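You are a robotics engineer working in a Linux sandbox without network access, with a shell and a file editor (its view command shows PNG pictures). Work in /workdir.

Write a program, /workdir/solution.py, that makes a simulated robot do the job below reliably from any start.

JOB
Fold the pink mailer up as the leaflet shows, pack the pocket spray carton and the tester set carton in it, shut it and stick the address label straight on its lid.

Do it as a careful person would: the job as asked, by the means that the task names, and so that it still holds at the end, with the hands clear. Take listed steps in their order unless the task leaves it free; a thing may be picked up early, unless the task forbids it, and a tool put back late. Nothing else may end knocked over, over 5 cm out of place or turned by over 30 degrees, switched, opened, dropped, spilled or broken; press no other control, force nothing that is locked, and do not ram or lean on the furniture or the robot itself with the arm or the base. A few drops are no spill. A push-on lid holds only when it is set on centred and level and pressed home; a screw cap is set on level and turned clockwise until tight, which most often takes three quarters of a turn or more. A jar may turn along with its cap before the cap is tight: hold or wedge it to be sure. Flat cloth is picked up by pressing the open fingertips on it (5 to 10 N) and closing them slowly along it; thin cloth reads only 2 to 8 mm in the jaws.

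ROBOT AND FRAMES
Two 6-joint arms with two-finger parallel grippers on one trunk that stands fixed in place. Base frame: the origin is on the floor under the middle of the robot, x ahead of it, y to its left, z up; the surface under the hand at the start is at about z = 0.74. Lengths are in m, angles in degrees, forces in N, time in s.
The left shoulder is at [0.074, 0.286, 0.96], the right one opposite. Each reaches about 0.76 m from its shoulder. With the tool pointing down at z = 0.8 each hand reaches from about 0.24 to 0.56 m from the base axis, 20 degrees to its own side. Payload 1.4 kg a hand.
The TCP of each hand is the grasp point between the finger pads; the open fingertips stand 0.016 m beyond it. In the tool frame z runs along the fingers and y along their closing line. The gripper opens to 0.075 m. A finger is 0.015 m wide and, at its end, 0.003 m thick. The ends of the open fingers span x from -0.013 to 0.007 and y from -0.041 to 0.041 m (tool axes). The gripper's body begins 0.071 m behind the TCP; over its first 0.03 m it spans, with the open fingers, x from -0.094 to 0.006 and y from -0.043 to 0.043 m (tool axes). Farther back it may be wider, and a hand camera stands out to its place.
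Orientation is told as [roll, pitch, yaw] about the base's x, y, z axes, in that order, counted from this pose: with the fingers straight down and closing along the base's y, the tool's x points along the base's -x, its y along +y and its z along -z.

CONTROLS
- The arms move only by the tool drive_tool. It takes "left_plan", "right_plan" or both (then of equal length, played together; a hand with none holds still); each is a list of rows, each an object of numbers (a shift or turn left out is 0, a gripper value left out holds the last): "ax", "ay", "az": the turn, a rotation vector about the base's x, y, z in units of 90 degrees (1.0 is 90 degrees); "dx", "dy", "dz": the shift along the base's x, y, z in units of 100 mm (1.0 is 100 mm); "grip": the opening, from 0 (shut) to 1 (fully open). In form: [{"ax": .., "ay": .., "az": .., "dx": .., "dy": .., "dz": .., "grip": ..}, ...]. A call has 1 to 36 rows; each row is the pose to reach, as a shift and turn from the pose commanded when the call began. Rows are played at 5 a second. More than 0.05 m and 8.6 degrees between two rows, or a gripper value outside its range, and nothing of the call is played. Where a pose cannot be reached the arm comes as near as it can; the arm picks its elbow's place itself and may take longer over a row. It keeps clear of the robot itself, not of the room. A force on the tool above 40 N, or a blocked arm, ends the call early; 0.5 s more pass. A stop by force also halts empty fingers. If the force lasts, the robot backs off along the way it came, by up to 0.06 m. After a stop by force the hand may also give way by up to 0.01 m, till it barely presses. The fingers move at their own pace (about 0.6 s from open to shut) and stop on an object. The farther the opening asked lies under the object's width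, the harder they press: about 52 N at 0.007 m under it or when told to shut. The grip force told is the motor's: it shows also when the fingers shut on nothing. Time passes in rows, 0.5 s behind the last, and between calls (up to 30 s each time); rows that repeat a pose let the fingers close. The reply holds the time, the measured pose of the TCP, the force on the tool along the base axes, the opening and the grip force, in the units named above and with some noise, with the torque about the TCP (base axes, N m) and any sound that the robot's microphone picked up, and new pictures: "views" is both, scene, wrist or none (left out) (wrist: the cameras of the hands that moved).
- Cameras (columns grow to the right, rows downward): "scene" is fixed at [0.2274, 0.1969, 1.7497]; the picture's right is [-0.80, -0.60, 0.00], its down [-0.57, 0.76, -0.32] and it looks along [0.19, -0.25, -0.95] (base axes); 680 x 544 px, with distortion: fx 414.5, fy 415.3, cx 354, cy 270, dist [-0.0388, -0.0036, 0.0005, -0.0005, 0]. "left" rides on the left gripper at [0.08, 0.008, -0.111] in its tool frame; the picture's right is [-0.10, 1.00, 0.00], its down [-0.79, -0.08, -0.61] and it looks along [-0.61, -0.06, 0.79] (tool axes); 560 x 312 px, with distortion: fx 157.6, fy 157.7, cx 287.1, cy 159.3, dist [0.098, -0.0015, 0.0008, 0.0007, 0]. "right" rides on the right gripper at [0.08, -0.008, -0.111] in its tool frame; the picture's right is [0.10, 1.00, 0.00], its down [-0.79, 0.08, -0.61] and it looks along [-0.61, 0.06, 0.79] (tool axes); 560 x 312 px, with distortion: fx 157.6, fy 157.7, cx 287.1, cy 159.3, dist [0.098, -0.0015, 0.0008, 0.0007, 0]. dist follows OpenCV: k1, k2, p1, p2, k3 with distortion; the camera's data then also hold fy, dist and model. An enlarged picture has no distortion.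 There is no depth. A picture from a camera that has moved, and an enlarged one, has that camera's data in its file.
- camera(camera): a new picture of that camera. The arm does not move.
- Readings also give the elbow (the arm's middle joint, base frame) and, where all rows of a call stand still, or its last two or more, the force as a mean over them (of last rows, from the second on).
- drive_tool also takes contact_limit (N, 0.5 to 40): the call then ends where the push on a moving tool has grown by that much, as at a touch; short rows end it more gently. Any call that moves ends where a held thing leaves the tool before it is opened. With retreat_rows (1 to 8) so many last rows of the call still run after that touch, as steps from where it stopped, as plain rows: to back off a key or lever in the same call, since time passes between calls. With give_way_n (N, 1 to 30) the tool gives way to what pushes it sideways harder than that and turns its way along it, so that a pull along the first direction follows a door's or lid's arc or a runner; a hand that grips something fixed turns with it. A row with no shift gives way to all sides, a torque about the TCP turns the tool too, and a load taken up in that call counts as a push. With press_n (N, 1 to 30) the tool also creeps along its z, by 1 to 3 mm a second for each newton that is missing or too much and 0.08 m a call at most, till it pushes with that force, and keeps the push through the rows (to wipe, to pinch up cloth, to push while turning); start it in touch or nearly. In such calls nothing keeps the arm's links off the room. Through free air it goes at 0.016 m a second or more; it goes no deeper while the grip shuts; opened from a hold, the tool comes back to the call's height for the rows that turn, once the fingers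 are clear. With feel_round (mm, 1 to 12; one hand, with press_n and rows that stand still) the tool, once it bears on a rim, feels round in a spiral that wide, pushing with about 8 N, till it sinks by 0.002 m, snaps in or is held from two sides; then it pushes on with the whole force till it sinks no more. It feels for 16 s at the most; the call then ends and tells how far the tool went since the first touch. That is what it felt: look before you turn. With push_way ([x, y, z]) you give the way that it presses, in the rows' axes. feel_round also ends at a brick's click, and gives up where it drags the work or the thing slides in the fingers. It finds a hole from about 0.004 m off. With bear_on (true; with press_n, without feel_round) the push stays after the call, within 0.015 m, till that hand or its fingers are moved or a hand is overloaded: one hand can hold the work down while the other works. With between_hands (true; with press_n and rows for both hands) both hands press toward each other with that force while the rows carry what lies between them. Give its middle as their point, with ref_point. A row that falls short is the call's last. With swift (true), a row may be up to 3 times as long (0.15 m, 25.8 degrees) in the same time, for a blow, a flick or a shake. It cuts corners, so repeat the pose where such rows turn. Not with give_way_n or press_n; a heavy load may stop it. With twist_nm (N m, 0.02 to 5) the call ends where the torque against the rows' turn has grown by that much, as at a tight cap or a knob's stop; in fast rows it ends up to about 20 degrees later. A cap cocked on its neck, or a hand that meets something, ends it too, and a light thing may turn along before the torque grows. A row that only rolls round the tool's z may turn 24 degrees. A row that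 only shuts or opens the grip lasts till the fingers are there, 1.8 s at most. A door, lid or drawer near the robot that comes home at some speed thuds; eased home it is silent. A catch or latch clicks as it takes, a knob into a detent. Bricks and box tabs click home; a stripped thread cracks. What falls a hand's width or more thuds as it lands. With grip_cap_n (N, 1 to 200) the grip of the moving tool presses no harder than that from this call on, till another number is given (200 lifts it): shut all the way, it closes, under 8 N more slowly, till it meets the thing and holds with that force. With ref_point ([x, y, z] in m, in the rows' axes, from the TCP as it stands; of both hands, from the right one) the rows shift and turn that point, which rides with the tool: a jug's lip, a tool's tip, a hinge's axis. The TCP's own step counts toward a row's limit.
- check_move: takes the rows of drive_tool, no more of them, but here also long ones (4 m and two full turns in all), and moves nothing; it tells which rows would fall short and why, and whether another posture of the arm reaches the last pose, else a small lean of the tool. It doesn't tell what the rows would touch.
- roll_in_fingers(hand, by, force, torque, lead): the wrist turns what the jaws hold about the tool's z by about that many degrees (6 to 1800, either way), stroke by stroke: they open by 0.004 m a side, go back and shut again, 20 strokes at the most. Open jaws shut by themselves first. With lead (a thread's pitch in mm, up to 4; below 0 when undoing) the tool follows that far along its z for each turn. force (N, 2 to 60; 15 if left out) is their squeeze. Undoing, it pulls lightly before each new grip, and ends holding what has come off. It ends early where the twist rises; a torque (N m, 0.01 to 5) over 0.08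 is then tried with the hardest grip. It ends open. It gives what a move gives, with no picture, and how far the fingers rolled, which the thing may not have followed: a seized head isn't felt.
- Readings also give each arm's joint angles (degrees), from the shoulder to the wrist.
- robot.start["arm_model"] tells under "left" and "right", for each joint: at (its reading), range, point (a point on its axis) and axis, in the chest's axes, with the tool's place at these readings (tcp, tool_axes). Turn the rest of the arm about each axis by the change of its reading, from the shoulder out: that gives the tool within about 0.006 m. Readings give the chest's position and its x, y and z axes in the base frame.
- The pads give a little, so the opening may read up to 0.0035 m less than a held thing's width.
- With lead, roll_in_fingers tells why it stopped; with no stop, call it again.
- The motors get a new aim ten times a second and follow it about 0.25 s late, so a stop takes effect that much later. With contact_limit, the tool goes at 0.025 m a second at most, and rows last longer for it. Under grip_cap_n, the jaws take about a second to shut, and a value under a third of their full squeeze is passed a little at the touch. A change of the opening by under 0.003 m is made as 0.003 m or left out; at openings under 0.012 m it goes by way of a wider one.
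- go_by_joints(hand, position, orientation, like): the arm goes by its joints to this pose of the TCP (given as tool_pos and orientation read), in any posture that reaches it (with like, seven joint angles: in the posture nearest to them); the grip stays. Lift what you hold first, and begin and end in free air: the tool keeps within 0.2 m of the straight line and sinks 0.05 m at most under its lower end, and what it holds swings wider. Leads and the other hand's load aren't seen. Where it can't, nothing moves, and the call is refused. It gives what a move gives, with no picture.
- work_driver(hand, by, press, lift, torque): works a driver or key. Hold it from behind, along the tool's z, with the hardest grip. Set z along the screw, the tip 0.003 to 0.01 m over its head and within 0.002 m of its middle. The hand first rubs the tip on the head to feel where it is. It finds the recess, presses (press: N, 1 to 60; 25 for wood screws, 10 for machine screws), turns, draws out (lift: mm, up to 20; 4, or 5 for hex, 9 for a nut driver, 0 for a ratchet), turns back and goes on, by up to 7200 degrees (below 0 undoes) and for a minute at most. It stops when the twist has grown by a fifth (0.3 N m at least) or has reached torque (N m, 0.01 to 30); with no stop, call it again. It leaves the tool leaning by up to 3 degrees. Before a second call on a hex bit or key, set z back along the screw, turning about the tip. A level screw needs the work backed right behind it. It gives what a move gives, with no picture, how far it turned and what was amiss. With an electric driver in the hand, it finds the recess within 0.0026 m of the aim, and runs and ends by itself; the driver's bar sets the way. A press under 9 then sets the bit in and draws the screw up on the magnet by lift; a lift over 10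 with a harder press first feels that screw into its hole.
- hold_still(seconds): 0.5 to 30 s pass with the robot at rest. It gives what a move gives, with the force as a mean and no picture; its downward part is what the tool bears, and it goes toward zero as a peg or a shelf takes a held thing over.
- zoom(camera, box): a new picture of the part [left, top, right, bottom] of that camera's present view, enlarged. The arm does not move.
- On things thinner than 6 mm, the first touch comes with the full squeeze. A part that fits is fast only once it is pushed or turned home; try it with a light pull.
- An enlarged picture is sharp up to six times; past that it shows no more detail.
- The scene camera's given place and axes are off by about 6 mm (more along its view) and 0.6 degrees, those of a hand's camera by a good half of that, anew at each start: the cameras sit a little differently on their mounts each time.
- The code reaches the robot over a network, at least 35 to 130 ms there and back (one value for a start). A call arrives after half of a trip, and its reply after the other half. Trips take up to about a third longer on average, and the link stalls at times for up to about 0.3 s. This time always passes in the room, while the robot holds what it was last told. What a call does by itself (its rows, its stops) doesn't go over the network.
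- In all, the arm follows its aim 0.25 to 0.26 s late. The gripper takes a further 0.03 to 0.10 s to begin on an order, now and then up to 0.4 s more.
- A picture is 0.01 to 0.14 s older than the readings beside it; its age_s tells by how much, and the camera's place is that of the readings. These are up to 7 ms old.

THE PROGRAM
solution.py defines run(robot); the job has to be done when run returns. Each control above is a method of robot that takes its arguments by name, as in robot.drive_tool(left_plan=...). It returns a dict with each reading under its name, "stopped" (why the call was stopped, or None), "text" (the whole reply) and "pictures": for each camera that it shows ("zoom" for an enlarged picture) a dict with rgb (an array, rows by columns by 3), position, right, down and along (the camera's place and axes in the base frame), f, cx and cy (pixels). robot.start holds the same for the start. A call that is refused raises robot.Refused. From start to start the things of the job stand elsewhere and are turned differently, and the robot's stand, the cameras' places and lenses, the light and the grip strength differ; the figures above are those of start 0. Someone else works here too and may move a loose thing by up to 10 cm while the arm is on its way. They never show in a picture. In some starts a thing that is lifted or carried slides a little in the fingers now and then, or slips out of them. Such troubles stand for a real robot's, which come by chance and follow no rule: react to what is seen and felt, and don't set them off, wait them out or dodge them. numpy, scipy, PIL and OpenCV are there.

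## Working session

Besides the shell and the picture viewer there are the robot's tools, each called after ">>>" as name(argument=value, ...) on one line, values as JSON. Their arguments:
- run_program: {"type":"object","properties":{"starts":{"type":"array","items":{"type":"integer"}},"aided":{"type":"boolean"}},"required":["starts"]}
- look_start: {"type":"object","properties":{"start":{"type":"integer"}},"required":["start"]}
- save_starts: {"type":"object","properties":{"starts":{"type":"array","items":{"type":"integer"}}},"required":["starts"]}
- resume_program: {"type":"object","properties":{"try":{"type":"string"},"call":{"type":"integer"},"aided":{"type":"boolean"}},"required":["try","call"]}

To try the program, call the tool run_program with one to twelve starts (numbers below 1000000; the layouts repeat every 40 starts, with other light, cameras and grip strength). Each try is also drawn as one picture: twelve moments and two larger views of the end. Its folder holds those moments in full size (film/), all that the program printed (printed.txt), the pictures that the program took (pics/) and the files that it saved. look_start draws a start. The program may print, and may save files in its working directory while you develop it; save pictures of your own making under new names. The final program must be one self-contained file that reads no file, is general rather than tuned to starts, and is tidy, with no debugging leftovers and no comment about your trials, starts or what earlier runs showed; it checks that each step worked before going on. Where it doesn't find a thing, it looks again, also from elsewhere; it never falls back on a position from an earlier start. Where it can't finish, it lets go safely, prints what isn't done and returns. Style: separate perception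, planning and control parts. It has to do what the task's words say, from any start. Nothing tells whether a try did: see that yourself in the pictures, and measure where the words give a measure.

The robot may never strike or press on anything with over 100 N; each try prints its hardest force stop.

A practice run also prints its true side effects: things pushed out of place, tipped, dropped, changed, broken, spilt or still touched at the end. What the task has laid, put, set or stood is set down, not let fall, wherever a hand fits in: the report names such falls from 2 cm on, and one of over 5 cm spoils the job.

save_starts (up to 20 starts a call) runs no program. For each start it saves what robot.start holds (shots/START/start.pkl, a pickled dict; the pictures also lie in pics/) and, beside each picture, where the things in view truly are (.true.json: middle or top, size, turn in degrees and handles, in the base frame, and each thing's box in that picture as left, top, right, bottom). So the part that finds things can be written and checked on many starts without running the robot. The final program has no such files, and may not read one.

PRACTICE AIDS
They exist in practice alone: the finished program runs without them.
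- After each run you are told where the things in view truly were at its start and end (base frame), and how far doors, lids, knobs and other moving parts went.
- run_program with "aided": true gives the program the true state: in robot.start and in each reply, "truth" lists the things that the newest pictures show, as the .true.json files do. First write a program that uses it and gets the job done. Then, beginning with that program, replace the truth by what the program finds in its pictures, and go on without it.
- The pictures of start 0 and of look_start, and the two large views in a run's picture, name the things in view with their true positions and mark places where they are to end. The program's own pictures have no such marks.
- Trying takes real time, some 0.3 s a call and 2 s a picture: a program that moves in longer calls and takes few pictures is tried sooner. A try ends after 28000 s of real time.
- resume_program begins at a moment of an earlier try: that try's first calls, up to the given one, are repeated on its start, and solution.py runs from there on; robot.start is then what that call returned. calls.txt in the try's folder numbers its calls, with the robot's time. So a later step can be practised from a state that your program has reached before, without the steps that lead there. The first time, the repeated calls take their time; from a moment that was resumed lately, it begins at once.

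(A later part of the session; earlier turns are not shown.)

```bash
cd /workdir && wc -l src/*.py dev/*.py | tail -40 && cat src/j_steps.py
```

```text
   193 src/a_base.py
   155 src/b_arm.py
   514 src/c_see.py
   124 src/e_plan.py
   360 src/f_moves.py
   247 src/f_places.py
   230 src/g_ctrl.py
   105 src/h_job.py
   187 src/i_eyes.py
   395 src/j_steps.py
    14 src/k_run.py
    35 dev/dry.py
    25 dev/e1.py
    18 dev/e2.py
     9 dev/ed.py
     3 dev/env.py
   198 dev/harness.py
     8 dev/lay.py
     9 dev/lg.py
    97 dev/lib0.py
    10 dev/mk.py
    12 dev/mont.py
    33 dev/off.py
    20 dev/rect.py
    23 dev/state.py
    20 dev/vb.py
    26 dev/vb2.py
    20 dev/vb3.py
     3 dev/x1.py
    12 dev/x2.py
    19 dev/x3.py
     5 dev/x4.py
     5 dev/x5.py
    27 dev/x6.py
    32 dev/x7.py
  3193 total


# ============================================================== control: the steps

DRAG_FORCE = 13
CARTON_GRIP = 20
DOUBLE_WALL = 9
EAR_IN = 77


class Handling(Eyes):
    """Taking hold of the mailer and the cartons and moving them about."""

    def __init__(self, robot):
        super().__init__(robot)
        self.berth = None

    def strayed(self):
        """Whether the mailer has left the place that it was brought to."""
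        return apart(self.base, self.berth) > 30

    def hold(self, hand, place):
        """Pinch the mailer at one of the GRIPS or press on its base, unless the hand does so already."""
        if self.holds.get(hand, [None])[0] == place:
            return

        def way():
            return pinch_way(hand, place, self.folds) if place in GRIPS else hold_down_way(hand)

        self.park(OTHER[hand])
        stops = self.approach_mailer(hand, way)
        self.holds[hand] = place, (way()[0].tool - way()[1].tool)[:3, 3]
        self.go(hand, *stops)
        if place in GRIPS:
            self.require_card(hand)
            if self.strayed():
                self.slide(hand, [self.berth])

    def slide(self, hand, path):
        """Take the pinched mailer through these poses."""
        aim = self.rig[hand].aim
        held = inverse(self.base) @ aim.tool
        self.go(hand, Stop(), *(Stop(base @ held, speed=80) for base in path), Stop(push=aim.push))
        self.base = self.berth = path[-1]
        self.require_card(hand)

    def require_card(self, hand):
        require(0.6 < self.rig[hand].gap < 5, 'the fingers missed the card')

    def route(self, stage, mover):
        """The path to a better place for a stage, with cartons cleared off it; None if this one will do."""
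        self.check_cartons()
        for _ in range(4):
            goal = stage.best_place(self.table, self.places)
            here, there = stage.rating(np.array([self.base, goal]), self.table, self.places)
            stays = here < there + (2.5 if apart(self.base, goal) > 15 else 25)
            path = self.base[None] if stays else plan_slide(mover, self.base, goal, self.table, self.places)
            swept = np.vstack([stage.swept(path[-1:]), mover.swept(path)])
            blocking = [name for name in CARTONS if name in self.places
                        and in_the_way(name, self.places[name], swept)]
            if not blocking:
                break
            self.insist(self.put_aside, blocking[0], swept)
        return path if len(path) > 1 else None

    def drag(self, path):
        """Press both hands on the flat blank and draw it along as much of a path as they can."""
        tools, pressed = plan_drag(path, self.table, self.obstacles()), UP * -DRAG_FORCE
        for hand in HANDS:
            self.travel(hand, Stop(pose(UP * 35) @ tools[hand][0], 0))
        landings, pulls = {}, {}
        for hand in HANDS:
            down, steps = Stop(tools[hand][0], speed=LANDING), np.diff(tools[hand][:, :3, 3], axis=0)
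            drags = steps / np.maximum(np.linalg.norm(steps, axis=1, keepdims=True), 3) * DRAG_FORCE / 2
            landings[hand] = [down.moved(UP * 16, speed=80), down, down.but(push=pressed)]
            pulls[hand] = [Stop(tool, push=pressed + drag, speed=70) for tool, drag in zip(tools[hand][1:], drags)]
        self.move(landings)
        self.move({hand: pulls[hand] + [Stop(push=pressed)] for hand in HANDS}, in_step=True)
        self.base = path[len(tools['left']) - 1]
        self.move({hand: [Stop(self.rig[hand].tool), Stop(pose(UP * 40) @ self.rig[hand].tool)] for hand in HANDS})

    def lay_out_blank(self):
        stage, mover = wall_stage(), Stage(LID_LEFT, {}, {}, np.array([(0, 41, 0)]) + BASE_CORNERS / 2)
        for _ in range(8):
            self.find_blank()
            path = self.route(stage, mover)
            if path is None:
                self.berth = self.base
                return
            self.drag(path)
        raise Failure('the blank does not follow the hands')

    def bring(self, stage, hand, place):
        """Pinch the mailer and slide it to where there is room for a stage."""
        mover = Stage(stage.facing, self.folds, {hand: pinch_way(hand, place, self.folds)[-1:]})
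        path = self.route(stage, mover)
        self.berth = self.base
        self.hold(hand, place)
        if path is not None:
            self.slide(hand, path[1:])

    def carton_room(self, name):
        return Room('left', hand_balls(CARTONS[name][1] + 20), self.obstacles(name) + mailer_blocks(self.base, self.folds))

    def draw_nearer(self, name):
        """Press on a carton that cannot be gripped where it lies, and slide it to a better place."""
        top = apply(self.places[name], UP * CARTONS[name][2])
        shift, rotation = plan_nudge(self.carton_room(name), self.table, top)
        pull = unit(shift)
        above, down, pressed = press_on(top, rotation, 7)
        self.travel('left', above.moved(UP * 15))
        self.go('left', above, down, pressed, pressed.moved(shift, push=pressed.push + pull * 3, speed=50),
                Stop(push=pressed.push))
        self.places[name] = pose(shift) @ self.places[name]
        self.back_off('left', UP * 40)

    def has_carton(self, name):
        return abs(self.rig['left'].gap - CARTONS[name][1]) < 6

    def pick_up(self, name, goal_of):
        """Lift a carton by a grip that suits its goal. Gives the tool in its axes, and the goal."""
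        def plan():
            return plan_carry(self.carton_room(name), name, self.places[name], goal_of())

        def way():
            ease, held, _ = plan()
            require(ease >= 0, f'the {name} carton cannot be reached')
            grip = Stop(held, CARTONS[name][1] + 20, speed=50)
            return [grip.moved(UP * 35), grip]

        for _ in range(4):
            if plan()[0] < 0:
                self.draw_nearer(name)
                self.look_at(name)
        grip, = self.approach('left', lambda: self.look_at(name), way, (SHAPES[name], self.places[name], {}))
        self.go('left', grip)
        self.go('left', Stop(gap=0, rest=1.2), grip_cap_n=CARTON_GRIP)
        self.go('left', grip.moved(UP * 25, gap=0))
        return plan()[1:]

    @contextmanager
    def carrying(self, name, held):
        """The moves inside take a lifted carton to its goal, where it is let go; or else it is put back."""
        arm, origin = self.rig['left'], self.places.pop(name)
        arm.cargo = carton_balls(name, held)
        try:
            require(self.has_carton(name), f'the {name} carton slipped from the fingers')
            yield
        except Failure:
            self.places[name] = origin
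            if self.has_carton(name):
                above, low = setting_way(origin, held, 25)
                self.travel('left', above)
                self.go('left', low)
            raise
        finally:
            arm.cargo = NO_BALLS
            self.go('left', Stop(gap=CARTONS[name][1] + 5, rest=0.6), grip_cap_n=FULL_GRIP)
            self.back_off('left', (arm.tool @ inverse(held))[:3, 2] * 80)

    def set_down(self, name, low):
        require(self.has_carton(name), f'the {name} carton slipped from the fingers')
        self.go('left', low)

    def put_aside(self, name, swept):
        self.park('right')
        self.look_at(name)
        spot = plan_parking(self.carton_room(name), name, self.table, self.places, swept)
        held, goal = self.pick_up(name, lambda: spot)
        with self.carrying(name, held):
            above, low = setting_way(pose(UP * 1.5) @ goal, held, 25)
            self.travel('left', above)
            self.set_down(name, low)
            self.places[name] = goal
        self.look_at(name)
        self.park('left')


class Job(Handling):
    """The steps of the leaflet. Each looks at what it has done and fails if that is not right."""

    def __init__(self, robot):
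        super().__init__(robot)
        self.label_grip = None

    def raise_back_wall(self):
        flat = self.folds.get('back', 0) < 10
        self.hold('right', 'base')
        if flat and self.strayed():
            self.lay_out_blank()
            self.hold('right', 'base')
        self.look('left')
        with self.folding(['scene', 'right'], ['back'], WALLS_UP['back'], range(0, 101, 4)):
            if flat:
                pinch, swing = prise_way()
                self.work('left', pinch)
                self.require_card('left')
                self.play('left', swing + back_wall_way())
            else:
                self.work('left', back_wall_way())
        require(self.folds['back'] > 70, 'the back wall does not stand')

    def get_under_front_wall(self, under):
        """The left hand tilts the mailer by its lid for the right one, and then holds it down."""
        self.hold('left', 'lid')
        self.look('right')
        self.travel('right', under[0].placed(self.base))
        tilt, standing = tilt_way(self.folds), self.folds['back']
        self.play('left', tilt)
        self.play('right', under[1:])
        self.play('left', tilt[-2:-1])
        self.let_go('left')
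        self.folds['back'] = 88
        self.work('left', hold_down_way('left'))
        self.folds['back'] = standing - 4
        self.holds['left'] = 'base', UP * 14

    def raise_front_wall(self):
        under, rise, bend = front_wall_way()
        with self.folding(['scene', 'right'], ['front'], WALLS_UP['front'], range(0, 101, 4)):
            if self.folds.get('front', 0) < 25:
                self.get_under_front_wall(under)
            else:
                self.hold('left', 'base')
                self.work('right', under)
            self.play('right', rise)
            self.play('left', step_back_way())
            self.holds['left'] = 'base', vec(0, -18, 22)
            self.play('right', bend)
            self.folds.update(FRONT_EARS_SPRUNG)
        require(self.folds['front'] > 72, 'the front wall does not stand')

    def fold_ear(self, hand, wall):
        ear = f'{wall} ear{MARK[hand]}'
        self.hold(OTHER[hand], 'lid' if (hand, wall) == ('right', 'back') else 'front')
        self.look(hand)
        with self.folding([hand], [ear], 90, range(0, 125, 5)):
            self.work(hand, ear_way(hand, wall))
        require(self.folds[ear] > EAR_IN, f'a {wall} ear does not stay in')

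    def fold_ears(self, hand):
        front, back = (f'{wall} ear{MARK[hand]}' for wall in ('front', 'back'))
        if self.folds.get(front, 0) < EAR_IN:
            self.fold_ear(hand, 'front')
        if self.folds.get(back, 0) < EAR_IN:
            self.fold_ear(hand, 'back')
            self.measure([hand], [front], range(0, 125, 5), 20)
        if self.folds[front] < EAR_IN:
            self.fold_ear(hand, 'front')

    def scoop_side_flap(self, hand):
        """The other hand lifts the mailer, so that this one gets under the flap."""
        holder, (way, lifts) = OTHER[hand], scoop_way(hand)
        held = self.rig[holder].aim
        loose = held.but(push=(0, 0, 0), speed=80)
        self.travel(hand, way[0].placed(self.base))
        self.go(holder, loose, loose.moved(UP * lifts[0]))
        self.play(hand, way[1:2])
        self.move({holder: [loose.moved(UP * lift, speed=200) for lift in lifts[2:]],
                   hand: [stop.placed(self.base).but(speed=200) for stop in way[2:]]}, in_step=True)
        self.go(holder, loose.but(speed=LANDING), held.moved(self.base[:3, 1] * -2 * (hand == 'right')))
        self.require_card(holder)

    def seat_tab(self, hand):
        """Lean on the inner wall, then free the outer one: the pad drags the tab into its slot."""
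        holder, arm = OTHER[hand], self.rig[hand]
        outward = self.base[:3, 0] * -SIDE[hand]
        held, leaning = self.rig[holder].aim, Stop(arm.tool, push=outward * 7.5 + arm.tool[:3, 2] * 6 - UP * 5)
        self.move({hand: [leaning], holder: [Stop(push=outward * -4 - UP * 12)]})
        self.go(hand, leaning.moved(outward * 4 - UP * 2, gap=15, rest=0.8))
        self.move({hand: [Stop(arm.tool)], holder: [held]})
        self.go(hand, Stop(gap=24, rest=0.4))
        self.back_off(hand, arm.tool[:3, 2] * -75)

    def roll_side_wall(self, hand):
        flap = [name + MARK[hand] for name in ('outer', 'top', 'inner')]
        self.hold(OTHER[hand], 'lid' if hand == 'right' else 'front')
        self.look(hand)
        self.rig.heard = ''
        curled = self.folds.get(flap[0], 0) > 20
        *roll, squeeze = roll_way(hand, curled)
        with self.folding([hand], flap, 90, (0, 25, 50, 90)):
            if curled:
                self.work(hand, roll)
            else:
                self.scoop_side_flap(hand)
                self.play(hand, roll)
            self.play(hand, [squeeze])
            if self.rig[hand].gap > DOUBLE_WALL:
                self.play(hand, [*roll[-2:], squeeze])
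            require(self.rig[hand].gap > CARD * 2, 'the fingers missed the side wall')
            self.seat_tab(hand)
        require(self.folds[flap[0]] > 80, 'a side wall does not stay up')
        self.folds.update(side_folded(hand))

    def lock_side_wall(self, hand):
        if 'click' not in self.rig.heard:
            self.hold(OTHER[hand], 'lid' if hand == 'right' else 'front')
            self.look(hand)
            self.work(hand, click_way(hand))
        require('click' in self.rig.heard, 'a side wall does not lock')
        self.park(hand)

    def pack(self, name):
        self.park('right')
        self.look('left')
        self.look_at(name)
        if not in_tray(name, self.places[name], self.base):
            held, goal = self.pick_up(name, lambda: packed_place(name, self.base))
            goal = inverse(self.base) @ goal
            with self.carrying(name, held):
                self.set_down(name, *self.approach_mailer('left', lambda: setting_way(goal, held, 70), True))
                self.places[name] = self.base @ pose(goal[:3, 3] * (1, 1, 0) + UP * RESTING_HEIGHT[name])
            self.look_at(name)
        require(in_tray(name, self.places[name], self.base), f'the {name} carton is not in the mailer')
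        del self.places[name]

    def fold_wing(self, hand):
        wing = 'wing' + MARK[hand]
        self.hold(OTHER[hand], 'tuck')
        self.look(hand)
        with self.folding([hand], [wing], 100, range(0, 135, 5), 130):
            self.work(hand, wing_way(hand))
        require(self.folds[wing] > 85, 'a wing does not stay in')
        self.park(hand)

    def fold_tuck(self, hand):
        self.hold(hand, 'tuck')
        with self.folding([hand], ['tuck'], 42, range(0, 95, 5), 170):
            self.play(hand, tuck_way(hand))
            del self.holds[hand]
        require(self.folds['tuck'] > 25, 'the tuck flap does not stay bent')

    def shut_lid(self, hand):
        way = self.approach_mailer(hand, lambda: lid_way(hand, self.folds))
        with self.folding([hand], ['lid'], 90, range(0, 95, 5), 50):
            self.go(hand, *way, grip_cap_n=10)
            self.go(hand, Stop(), grip_cap_n=FULL_GRIP)
            self.folds.update(SHUT)
        if self.folds['lid'] < 66:
            self.folds.update({'tuck': 55, 'wing+': 100, 'wing-': 100})
        require(self.folds['lid'] > 84, 'the lid does not stay shut')
        self.park(hand)

    def take_label(self):
        grip = self.label_grip
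        self.look('right')
        self.go('right', *self.approach(
            'right', lambda: self.look_at('label'), lambda: grip.take_way() + grip.peel_way()))

    def lay_label(self):
        arm, way = self.rig['right'], [stop.placed(LABEL_SPOT) for stop in self.label_grip.lay_way()]
        arm.cargo = self.label_grip.label_balls()
        self.go('right', *self.approach_mailer('right', lambda: way, True))
        arm.cargo = NO_BALLS

    def press_label(self):
        self.go('right', *self.approach('right', self.look_at_lid, smooth_way))
        label = self.look_at_lid()[1]
        require(on_lid(inverse(self.base) @ label), 'the label does not lie straight on the lid')

    def get_ready(self):
        self.insist(self.calibrate, HIGH_LOOKS)
        self.find_things()
        self.insist(self.lay_out_blank)
        self.insist(self.calibrate, CLOSE_LOOKS)

    def fold_walls(self):
        self.insist(self.raise_back_wall)
        self.insist(self.raise_front_wall)

    def fold_sides(self):
        for hand in ('right', 'left'):
            self.insist(self.bring, side_stage(hand), OTHER[hand], 'front')
            self.insist(self.fold_ears, hand, tries=4)
            self.insist(self.roll_side_wall, hand)
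            self.insist(self.lock_side_wall, hand)
        self.folds.update(TRAY)

    def pack_cartons(self):
        for name in CARTONS:
            self.insist(self.pack, name, tries=4)

    def shut(self):
        hand, self.label_grip = plan_finish(self.table, self.places['label'])
        self.insist(self.bring, lid_stage(hand, self.label_grip), OTHER[hand], 'tuck')
        self.insist(self.fold_wing, hand)
        self.insist(self.fold_wing, OTHER[hand])
        self.insist(self.fold_tuck, hand)
        self.insist(self.shut_lid, hand)

    def label(self):
        self.insist(self.take_label)
        self.insist(self.lay_label, tries=1)
        self.insist(self.press_label, tries=2)
```

```bash
cd /workdir && cat src/f_moves.py
```

```text
# ============================================================== planning: the folds
# These ways are lists of stops in the mailer's axes.

LID_LEFT, LID_AWAY = 0.0, -90.0
LANDING = 14
UPRIGHT = {'front': 89, 'back': 89}
EAR_BEND = {'front': 138, 'back': 144}
GRIPS = {'front': ('front', 45, 38, 40), 'lid': ('lid', 50, 80, 40), 'tuck': ('tuck', 38, 10, 30)}


class Hinge:
    """A place on a crease, from which points are named by radius and angle."""

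    def __init__(self, name, station=0.0, folds=UPRIGHT):
        panel = PANELS[name]
        frame = panel_frames(np.eye(4), folds)[panel.parent]
        self.origin = apply(frame, panel.pivot + abs(panel.axis) * station)
        self.up = frame[:3, 2]
        self.out = frame[:3, :3] @ np.cross(UP, panel.axis)

    def ray(self, angle):
        return self.out * cosd(angle) + self.up * sind(angle)

    def at(self, radius, angle, behind=0.0):
        """The point on the flap when folded to `angle`, or so far off its outer face."""
        return self.origin + radius * self.ray(angle) + behind * self.ray(angle - 90)

    def press(self, radius, angle, rotation, moment=0.0, behind=4.0, **more):
        """Shut fingertips that push the flap to `angle` against its crease's moment (N mm)."""
        return touch(self.at(radius, angle, behind), rotation,
                     push=self.ray(angle + 90) * moment / radius, **{'speed': 70, **more})


def stance(hand, inward=0.0, forward=0.0, yaw=0.0, facing=LID_AWAY):
    """A lean of the tool in the axes of a mailer that faces a given way."""
    return turn((0, 0, -facing)) @ lean(hand, inward, forward, yaw)


def touch(point, rotation, gap=0.0, across=0.0, **more):
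    return Stop(tip_at(point, rotation, across), gap, **more)


def press_on(point, rotation, force):
    """Come down gently on a point and push."""
    down = touch(point, rotation, speed=LANDING)
    return [down.moved(UP * 14), down, down.but(push=UP * -force)]


def pinch_way(hand, place, folds):
    """Take the front wall, the lid or the tuck flap where it stands, and hold its wall upright."""
    crease, station, radius, inward = GRIPS[place]
    upright = {'front': 90, 'back': 90, 'lid': folds.get('lid', 0) * (place == 'lid')}

    def grip(state, gap, forward=0, **more):
        point = Hinge(crease, -SIDE[hand] * station, state).at(radius, state.get(crease, 0))
        rotation = turn((state.get('lid', 0) * (state is upright), 0, 0)) @ stance(hand, inward, forward, -90)
        return touch(point, rotation, gap, **more)

    around = grip(folds, 40 if place == 'front' else 60, speed=80)
    away = UP * {'front': 45, 'lid': 90, 'tuck': 60}[place]
    return [grip(folds, around.gap, 8 * (place != 'front')).moved(away), around, grip(upright, 30, speed=60),
            grip(upright, 0, rest=0.4), grip(upright, 0, push=UP * -5)]


def prise_way():
    """Lift the tuck flap's edge with a finger's pad and pinch it; then the stops that swing the lid up."""
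    hinge, edge = Hinge('back'), TUCK_END - HALF_V

    def pad(radius, angle, inward, outward=0.0, onward=0.0, gap=40, **more):
        return touch(hinge.at(radius, angle), stance('left', inward, facing=LID_LEFT), gap, gap / 2,
                     push=hinge.ray(angle) * outward + hinge.ray(angle + 90) * onward, **{'speed': 50, **more})

    outside, bite = pad(edge + 9, 0, 6, speed=LANDING), edge - 25
    return [outside.moved(UP * 14), outside, pad(edge + 9, 0, 6, 0, -3), pad(edge, 0, 6, -7, -3, speed=20),
            pad(edge, 0, 6, -6), pad(edge, 6, 6, -5, 1), pad(edge, 12, 14, -5, 1), pad(edge - 4, 14, 40, -4, 1),
            pad(edge - 12, 15, 62, -2, 1), pad(bite, 16, 68), pad(bite, 18, 68, gap=0, rest=0.6)], [
        *(pad(bite, angle, 94 - angle, 2.5, 0.6, 0, speed=80) for angle in (26, 37, 48)),
        pad(bite, 60, 36, 2.5, 0.6, 0, speed=80, rest=2), pad(bite, 42, 50, gap=0, speed=100),
        pad(bite, 24, 66, gap=0, speed=100), pad(bite, 18, 66, rest=0.4), pad(edge + 25, 15, 66, speed=100)]


def back_wall_way():
    """Slip under the raised lid and bend the back wall well beyond upright."""
    hinge = Hinge('back')

    def tip(radius, angle, inward, moment=140, **more):
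        return hinge.press(radius, angle, stance('left', inward, facing=LID_LEFT), moment, **more)

    rise = [tip(*spot, speed=100) for spot in (
        (240, 12, 52, 0), (232, 5, 48, 0), (198, 5, 48, 0), (180, 20, 56), (160, 34, 64), (125, 48, 68),
        (85, 62, 66), (52, 76, 58), (46, 90, 55))]
    return [*rise, *(tip(46, angle, 50, speed=40) for angle in (100, 110, 120, 130)),
            tip(46, 140, 45, 200, speed=40), tip(46, 148, 43, 280, speed=40, rest=10), tip(46, 135, 45, 130),
            tip(46, 120, 50, 60), tip(46, 100, 50, 0), tip(46, 70, 50, 0), tip(80, 45, 50, 0)]


def hold_down_way(hand, v=15):
    """Press on the base while the other hand bends a wall."""
    if hand == 'right':
        return press_on(vec(0, -30, CARD + 1), stance(hand, 40, facing=LID_LEFT), 18)
    return press_on(vec(-15, v, CARD + 1), stance(hand, -11, 42, facing=LID_LEFT), 18)


def step_back_way():
    """The left hand's fingers move towards the back wall, to give the front wall room."""
    above, down, _ = hold_down_way('left')
    return [down, above.but(speed=40), *hold_down_way('left', 36)]


def tilt_way(folds):
    """Lean the pinched lid back, so that the front wall's edge rises."""
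    hinge, held = Hinge('back'), pinch_way('left', 'lid', folds)[-2]
    return [held.placed(about(hinge.origin, (to - 90, 0, 0))).but(push=hinge.ray(to) * -3, rest=0, speed=60)
            for to in np.linspace(90, folds['back'] - 36, 5)]


def front_wall_way():
    """The stops that slip the fingertips under the lifted front wall, that raise it and that bend it over."""
    hinge = Hinge('front', 22)

    def tip(radius, angle, inward=50, moment=150, **more):
        return hinge.press(radius, angle, stance('right', inward, facing=LID_LEFT), moment,
                           **{'speed': 40, **more})

    under = [tip(radius, 0, 40, 0, behind=-height) for radius, height in ((72, 24), (68, 3), (44, 3))]
    rise = [tip(44, 15, 42, 60), tip(45, 30, 46, 100), *(tip(45, angle) for angle in range(45, 106, 15)),
            tip(45, 80, 50, 50), tip(45, 55, 50, 0)]
    return under, rise, [tip(45, 75, 50, 70), *(tip(45, angle) for angle in range(90, 136, 15)),
                         tip(46, 154, 44, 300, rest=3), tip(47, 130, 45, 80), tip(48, 154, 42, 360, rest=12),
                         tip(46, 135, 45, 100), tip(45, 120, 50, 50), tip(45, 100, 50, 0), tip(45, 70, 50, 0),
                         tip(90, 55, 50, 0, speed=100)]


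def ear_way(hand, wall):
    """Push an ear round and far beyond its place, so that it springs back to just there."""
    back = wall == 'back'
    hinge = Hinge(f'{wall} ear{MARK[hand]}', (HALF_V + 26) * (1 if back else -1))

    def tip(angle, moment=45, radius=34 if back else 36, behind=5, **more):
        part = np.clip(angle / 130, 0, 1)
        rotation = stance(hand, 45 + 17 * part, 27 * part if back else 12 - 5 * part)
        return hinge.press(radius, angle, rotation, moment, behind, **more).moved(UP * -8 * part)

    start = tip(0, 0, 36, 22 if back else 36)
    return [start.moved(UP * 45), start, tip(0, 0), *map(tip, range(15, 121, 15)),
            tip(EAR_BEND[wall], rest=8), *(tip(angle, 0) for angle in (120, 100, 80, 60)),
            tip(40, 0, 50).moved(UP * 40)]


def scoop_way(hand):
    """The fingertips go under the lifted side flap. Gives stops and the mailer's lift at each."""
    hinge = Hinge('outer' + MARK[hand], -13)
    lifts = [100, 100, *range(94, 3, -10)]
    reaches = [145, *np.interp(lifts[1:], (4, 44, 100), (67, 90, 103))]
    heights = np.interp(lifts, (4, 54, 74, 100), (64, 74, 72, 48))
    return [touch(hinge.origin + hinge.out * reach + UP * height, stance(hand, 55, 19 - lift / 8), speed=70)
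            for reach, height, lift in zip(reaches, heights, lifts)], lifts


def roll_way(hand, curled=False):
    """Raise the outer wall and roll the inner wall over the ears; the last stop squeezes both together."""
    hinge = Hinge('outer' + MARK[hand], -13)

    def inner(inside, height, inward, gap, push=(0, 0), speed=40, **more):
        return touch(hinge.origin - hinge.out * inside + UP * height, stance(hand, inward, 28), gap,
                     -SIDE[hand] * gap / 2, push=UP * push[1] - hinge.out * push[0], speed=speed, **more)

    def raising(radius, angle, gap, moment=120):
        return hinge.press(radius, angle, stance(hand, 55 - angle / 10, 14 + angle / 7), moment,
                           gap=gap, across=-SIDE[hand] * gap / 2)

    if curled:
        lead = [hinge.press(radius, angle, stance(hand, inward, 28), moment, gap=gap, across=SIDE[hand] * gap / 2)
                for radius, angle, inward, moment, gap in ((95, 28, 60, 0, 75), (42, 28, 60, 0, 75),
                                                           (42, 60, 56, 60, 75), (42, 90, 45, 120, 66))]
    else:
        lead = [raising(91, 55, 15), raising(91, 66, 35), raising(91, 78, 50), raising(91, 90, 50),
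                inner(12, 93, 45, 50, (2, -0.5), 70), inner(28, 84, 35, 52, (1.5, -1.5), 50)]
    return lead + [inner(38, 66, 22, 54, (1, -2.5), rest=0.4), inner(36, 48, 15, 48, (0, -2.5), rest=0.4),
                   inner(30, 33, 8, 38, (0, -2), rest=0.4), inner(24, 24, 0, 29, (0, -1), rest=0.4),
                   inner(14, 22, 0, 18, speed=20, rest=0.4), inner(3, 22, 0, 0, speed=60, rest=1)]


def click_way(hand):
    """Press on the double wall's top, which drives its tab home."""
    way = press_on(vec(-SIDE[hand] * (HALF_U - 5), -3, WALL + CARD), stance(hand, 12, 22, 50), 17)
    return way + [way[1], way[0].moved(UP * 20, speed=100)]


def wing_way(hand):
    hinge = Hinge('wing' + MARK[hand], LID_V + 60)

    def tip(angle, moment=70, radius=38, behind=5, **more):
        rotation = stance(hand, 60, 35 * np.clip(angle / 130, 0, 1))
        return hinge.press(radius, angle, rotation, moment, behind, **more)

    return [tip(0, 0, 75, 32), tip(0, 0, 38, 32), tip(0, 0), *map(tip, range(15, 151, 15)),
            tip(162, rest=8), *(tip(angle, 0) for angle in (140, 115, 90, 65)), tip(45, 0, 70)]


def tuck_way(hand):
    """Turn the pinched tuck flap about its crease, then let go of it."""
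    held = pinch_way(hand, 'tuck', UPRIGHT)[-2]

    def flap(angle):
        lid = -max(0, angle - 50) / 2
        return panel_frames(np.eye(4), {'back': 90, 'lid': lid, 'tuck': angle})['tuck']

    def turned(angle, **more):
        return held.placed(flap(angle) @ inverse(flap(0))).but(**{'push': UP * -2, 'rest': 0, **more})

    free = turned(50, gap=36, push=(0, 0, 0), rest=0.6)
    return [*map(turned, range(0, 81, 10)), turned(88, rest=6), turned(70), turned(50), free,
            free.moved(free.tool[:3, 2] * -60)]


def lid_way(hand, folds):
    """One finger leads the tuck flap in behind the front wall, the other presses the lid shut."""
    station, first, slack = -SIDE[hand] * 5, folds.get('lid', 0), folds['tuck']
    top = Hinge('lid', station)

    def straddle(lid, tuck, radius, forward, inward=0.0, onward=0.0, gap=None, behind=2.5):
        lid = max(lid, first + lid / 10)
        point = Hinge('tuck', station, {**UPRIGHT, 'lid': lid}).at(radius, tuck, behind)
        gap = gap or ((point - top.origin) @ top.ray(lid + 90) - 1) / cosd(lid - forward)
        spoke = unit(top.origin - point)
        return touch(point, stance(hand, 15, forward, -90), gap, -SIDE[hand] * gap / 2, speed=30,
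                     push=spoke * inward + np.cross(spoke, (1, 0, 0)) * onward)

    def press(angle, gap, forward, force, **more):
        return touch(top.at(64, angle, 1.5), stance(hand, 15, forward, -90), gap,
                     SIDE[hand] * gap / 2, push=UP * -force, speed=30, **more)

    home = [press(78, 68, 14, 3), press(90, 70, 15, 5), press(90, 70, 15, 10, rest=8),
            press(90, 70, 15, 0), press(90, 70, 15, 0).moved(UP * 70, speed=100)]
    if first > 66:
        return [press(first, 66, 20, 0).moved(UP * 30), *home]
    start = straddle(0, slack, 44, 10, gap=70, behind=22)
    return [start.moved(UP * 15), start, straddle(0, slack, 44, 10, gap=70),
            straddle(4, slack + 15, 42, 10, 1.5, 0.3, 70), straddle(6, 78, 42, 8, 3.5, 0.4, 70),
            straddle(8, 92, 40, 6, 3.7, 0.3, 60), straddle(12, 104, 36, 6, 3.7, 0.6),
            straddle(28, 112, 37, 6, 3.2, 1.6), straddle(40, 118, 39, 8, 2.4, 1.6),
            straddle(50, 120, 41, 13, 1.6, 1.4), straddle(58, 120, 38, 21, 1.4, 1.6), straddle(66, 118, 26, 29, 1, 2),
            press(70, 60, 14, 2), *home]


# ============================================================== planning: the cartons

GRIP_DEPTH = 9.0
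RESTING_HEIGHT = {'spray': CARD, 'tester': CARD + CARTONS['spray'][2]}


def carton_balls(name, held):
    """Balls in tool axes that fill a carton in the hand."""
    spots = [CARTONS[name] * (a, b, 1) / 2 - vec(a, b, 0) * 12 for a in (-1, 0, 1) for b in (-1, 1)]
    return np.c_[apply(inverse(held), spots), [14] * len(spots)]


def packed_place(name, base):
    """Where a carton is let go: just over the floor, or over the carton that went in first."""
    return base @ pose((0, -3, 13 if name == 'spray' else 24), turn((7, 0, 0)))


def setting_way(goal, held, height):
    low = Stop(goal @ held, 0, speed=40)
    return [low.moved(goal[:3, 2] * height), low]


def in_tray(name, place, base):
    corners = apply(inverse(base) @ place, SHAPES[name].faces['top'].outline)
    return (abs(corners[:, :2]) < (HALF_U, HALF_V + 4)).all()


def plan_carry(room, name, start, goal):
    """How much room the best grip leaves, the tool in the carton's axes, and the goal either way round."""
    options = []
    for spin in (0, 180):
        for tilt in (-12, 0, 12, 24, 36):
            held = tip_at(UP * (CARTONS[name][2] - GRIP_DEPTH), turn((0, 0, spin)) @ lean('left', 0, tilt))
            for end in (goal, goal @ flat_shift((0, 0, 180))):
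                tools = np.array([start @ held, end @ held])
                clearances = room.clearances(tools)
                ease = min(joint_room(room.hand, np.vstack([tools, pose(UP * 50) @ tools])).min() - 4,
                           clearances[0].min(), clearances[:, -1].min() - 15)
                options.append((min(ease, 12) - abs(tilt - 6) / 12, held, end))
    return max(options, key=lambda option: option[0])


# ============================================================== planning: the label

BITE = 13.0
LABEL_SPOT = pose((20, 0, WALL + CARD))


class LabelGrip:
    """A pinch on the label's free end by fingers that come `askew`; ways are in the label's axes."""

    LAYING_SLOPE = 48

    def __init__(self, slope, askew, flip):
        self.slope, self.askew, self.flip = slope, askew, flip
        z = vec(sind(askew), cosd(askew), 0)
        x = np.cross(UP, z) * flip
        self.axes = np.stack([x, np.cross(z, x), z], 1)

    def at(self, v, w, slope, gap=0.0, **more):
        """The stop with the lower fingertip at this place and the label's end bent up by `slope`."""
        return touch(vec(0, v, w), turn((-slope, 0, 0)) @ self.axes, gap, -self.flip * gap / 2,
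                     **{'speed': 30, **more})

    def take_way(self):
        end, slope = -LABEL[1] / 2, self.slope
        v, w = end + BITE * cosd(slope), -BITE * sind(slope)
        clear = self.at(v - 18, w - 3, slope, 40)
        return [clear.moved(UP * 40), clear, self.at(v, w, slope, 36), self.at(end + BITE - 2, -2, slope, 20),
                self.at(end + BITE, 2, slope, rest=0.8)]

    def peel_way(self):
        return [self.at(v, w, self.slope) for v, w in ((-20, 25), (-10, 50), (0, 85))]

    def label_balls(self):
        """Balls in tool axes that fill the label in the jaws."""
        spots = [(u, v, 0) for u in (-20, 0, 20) for v in (0, 20, 40, 58)]
        return np.c_[apply(inverse(self.at(0, 0, 0).tool), spots), [16] * len(spots)]

    def lay_way(self):
        """Set the far edge down and lower the rest about it; then peel the lower finger off the glue.

        Meanwhile the upper finger holds the label on the lid."""
        free = LABEL[1] - BITE
        end = LABEL[1] / 2 - free

        def hinged(angle, lift=0):
            return self.at(LABEL[1] / 2 - free * cosd(angle), free * sind(angle) + lift, self.LAYING_SLOPE)

        def holding(gap, force, w=0, **more):
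            return touch(vec(0, end + 23, w), turn((-96, 0, 0)) @ self.axes, gap, self.flip * gap / 2,
                         push=UP * -force, **{'speed': 15, **more})

        return [hinged(50, 25), hinged(50, 5), *map(hinged, (40, 25, 10, 4)),
                self.at(end, 4, self.LAYING_SLOPE, 24, rest=0.6), self.at(end - 5, 5, 72, 26), holding(30, 0, 2),
                holding(30, 7, rest=0.4), holding(56, 7, speed=8, rest=0.6), holding(56, 0),
                holding(56, 0, 40, speed=60)]


def smooth_way():
    """Press the laid label down spot by spot, from its far end on."""
    way = []
    for v in (32, 16, 0, -16, -32):
        above, down, pressed = press_on(vec(0, v, 1), stance('right', 0, 15), 7)
        way += [stop.but(gap=34) for stop in (above, down, pressed.but(rest=0.6), down, above.but(speed=60))]
    return way


def on_lid(label):
    """Whether a label at this pose in the mailer's axes lies straight and wholly on the lid."""
    corners = apply(label, SHAPES['label'].faces['top'].outline)
    return abs(wrap(yaw_of(label), 180)) < 6 and (abs(corners[:, :2]) < (WING_U, HALF_V + 3)).all()
```

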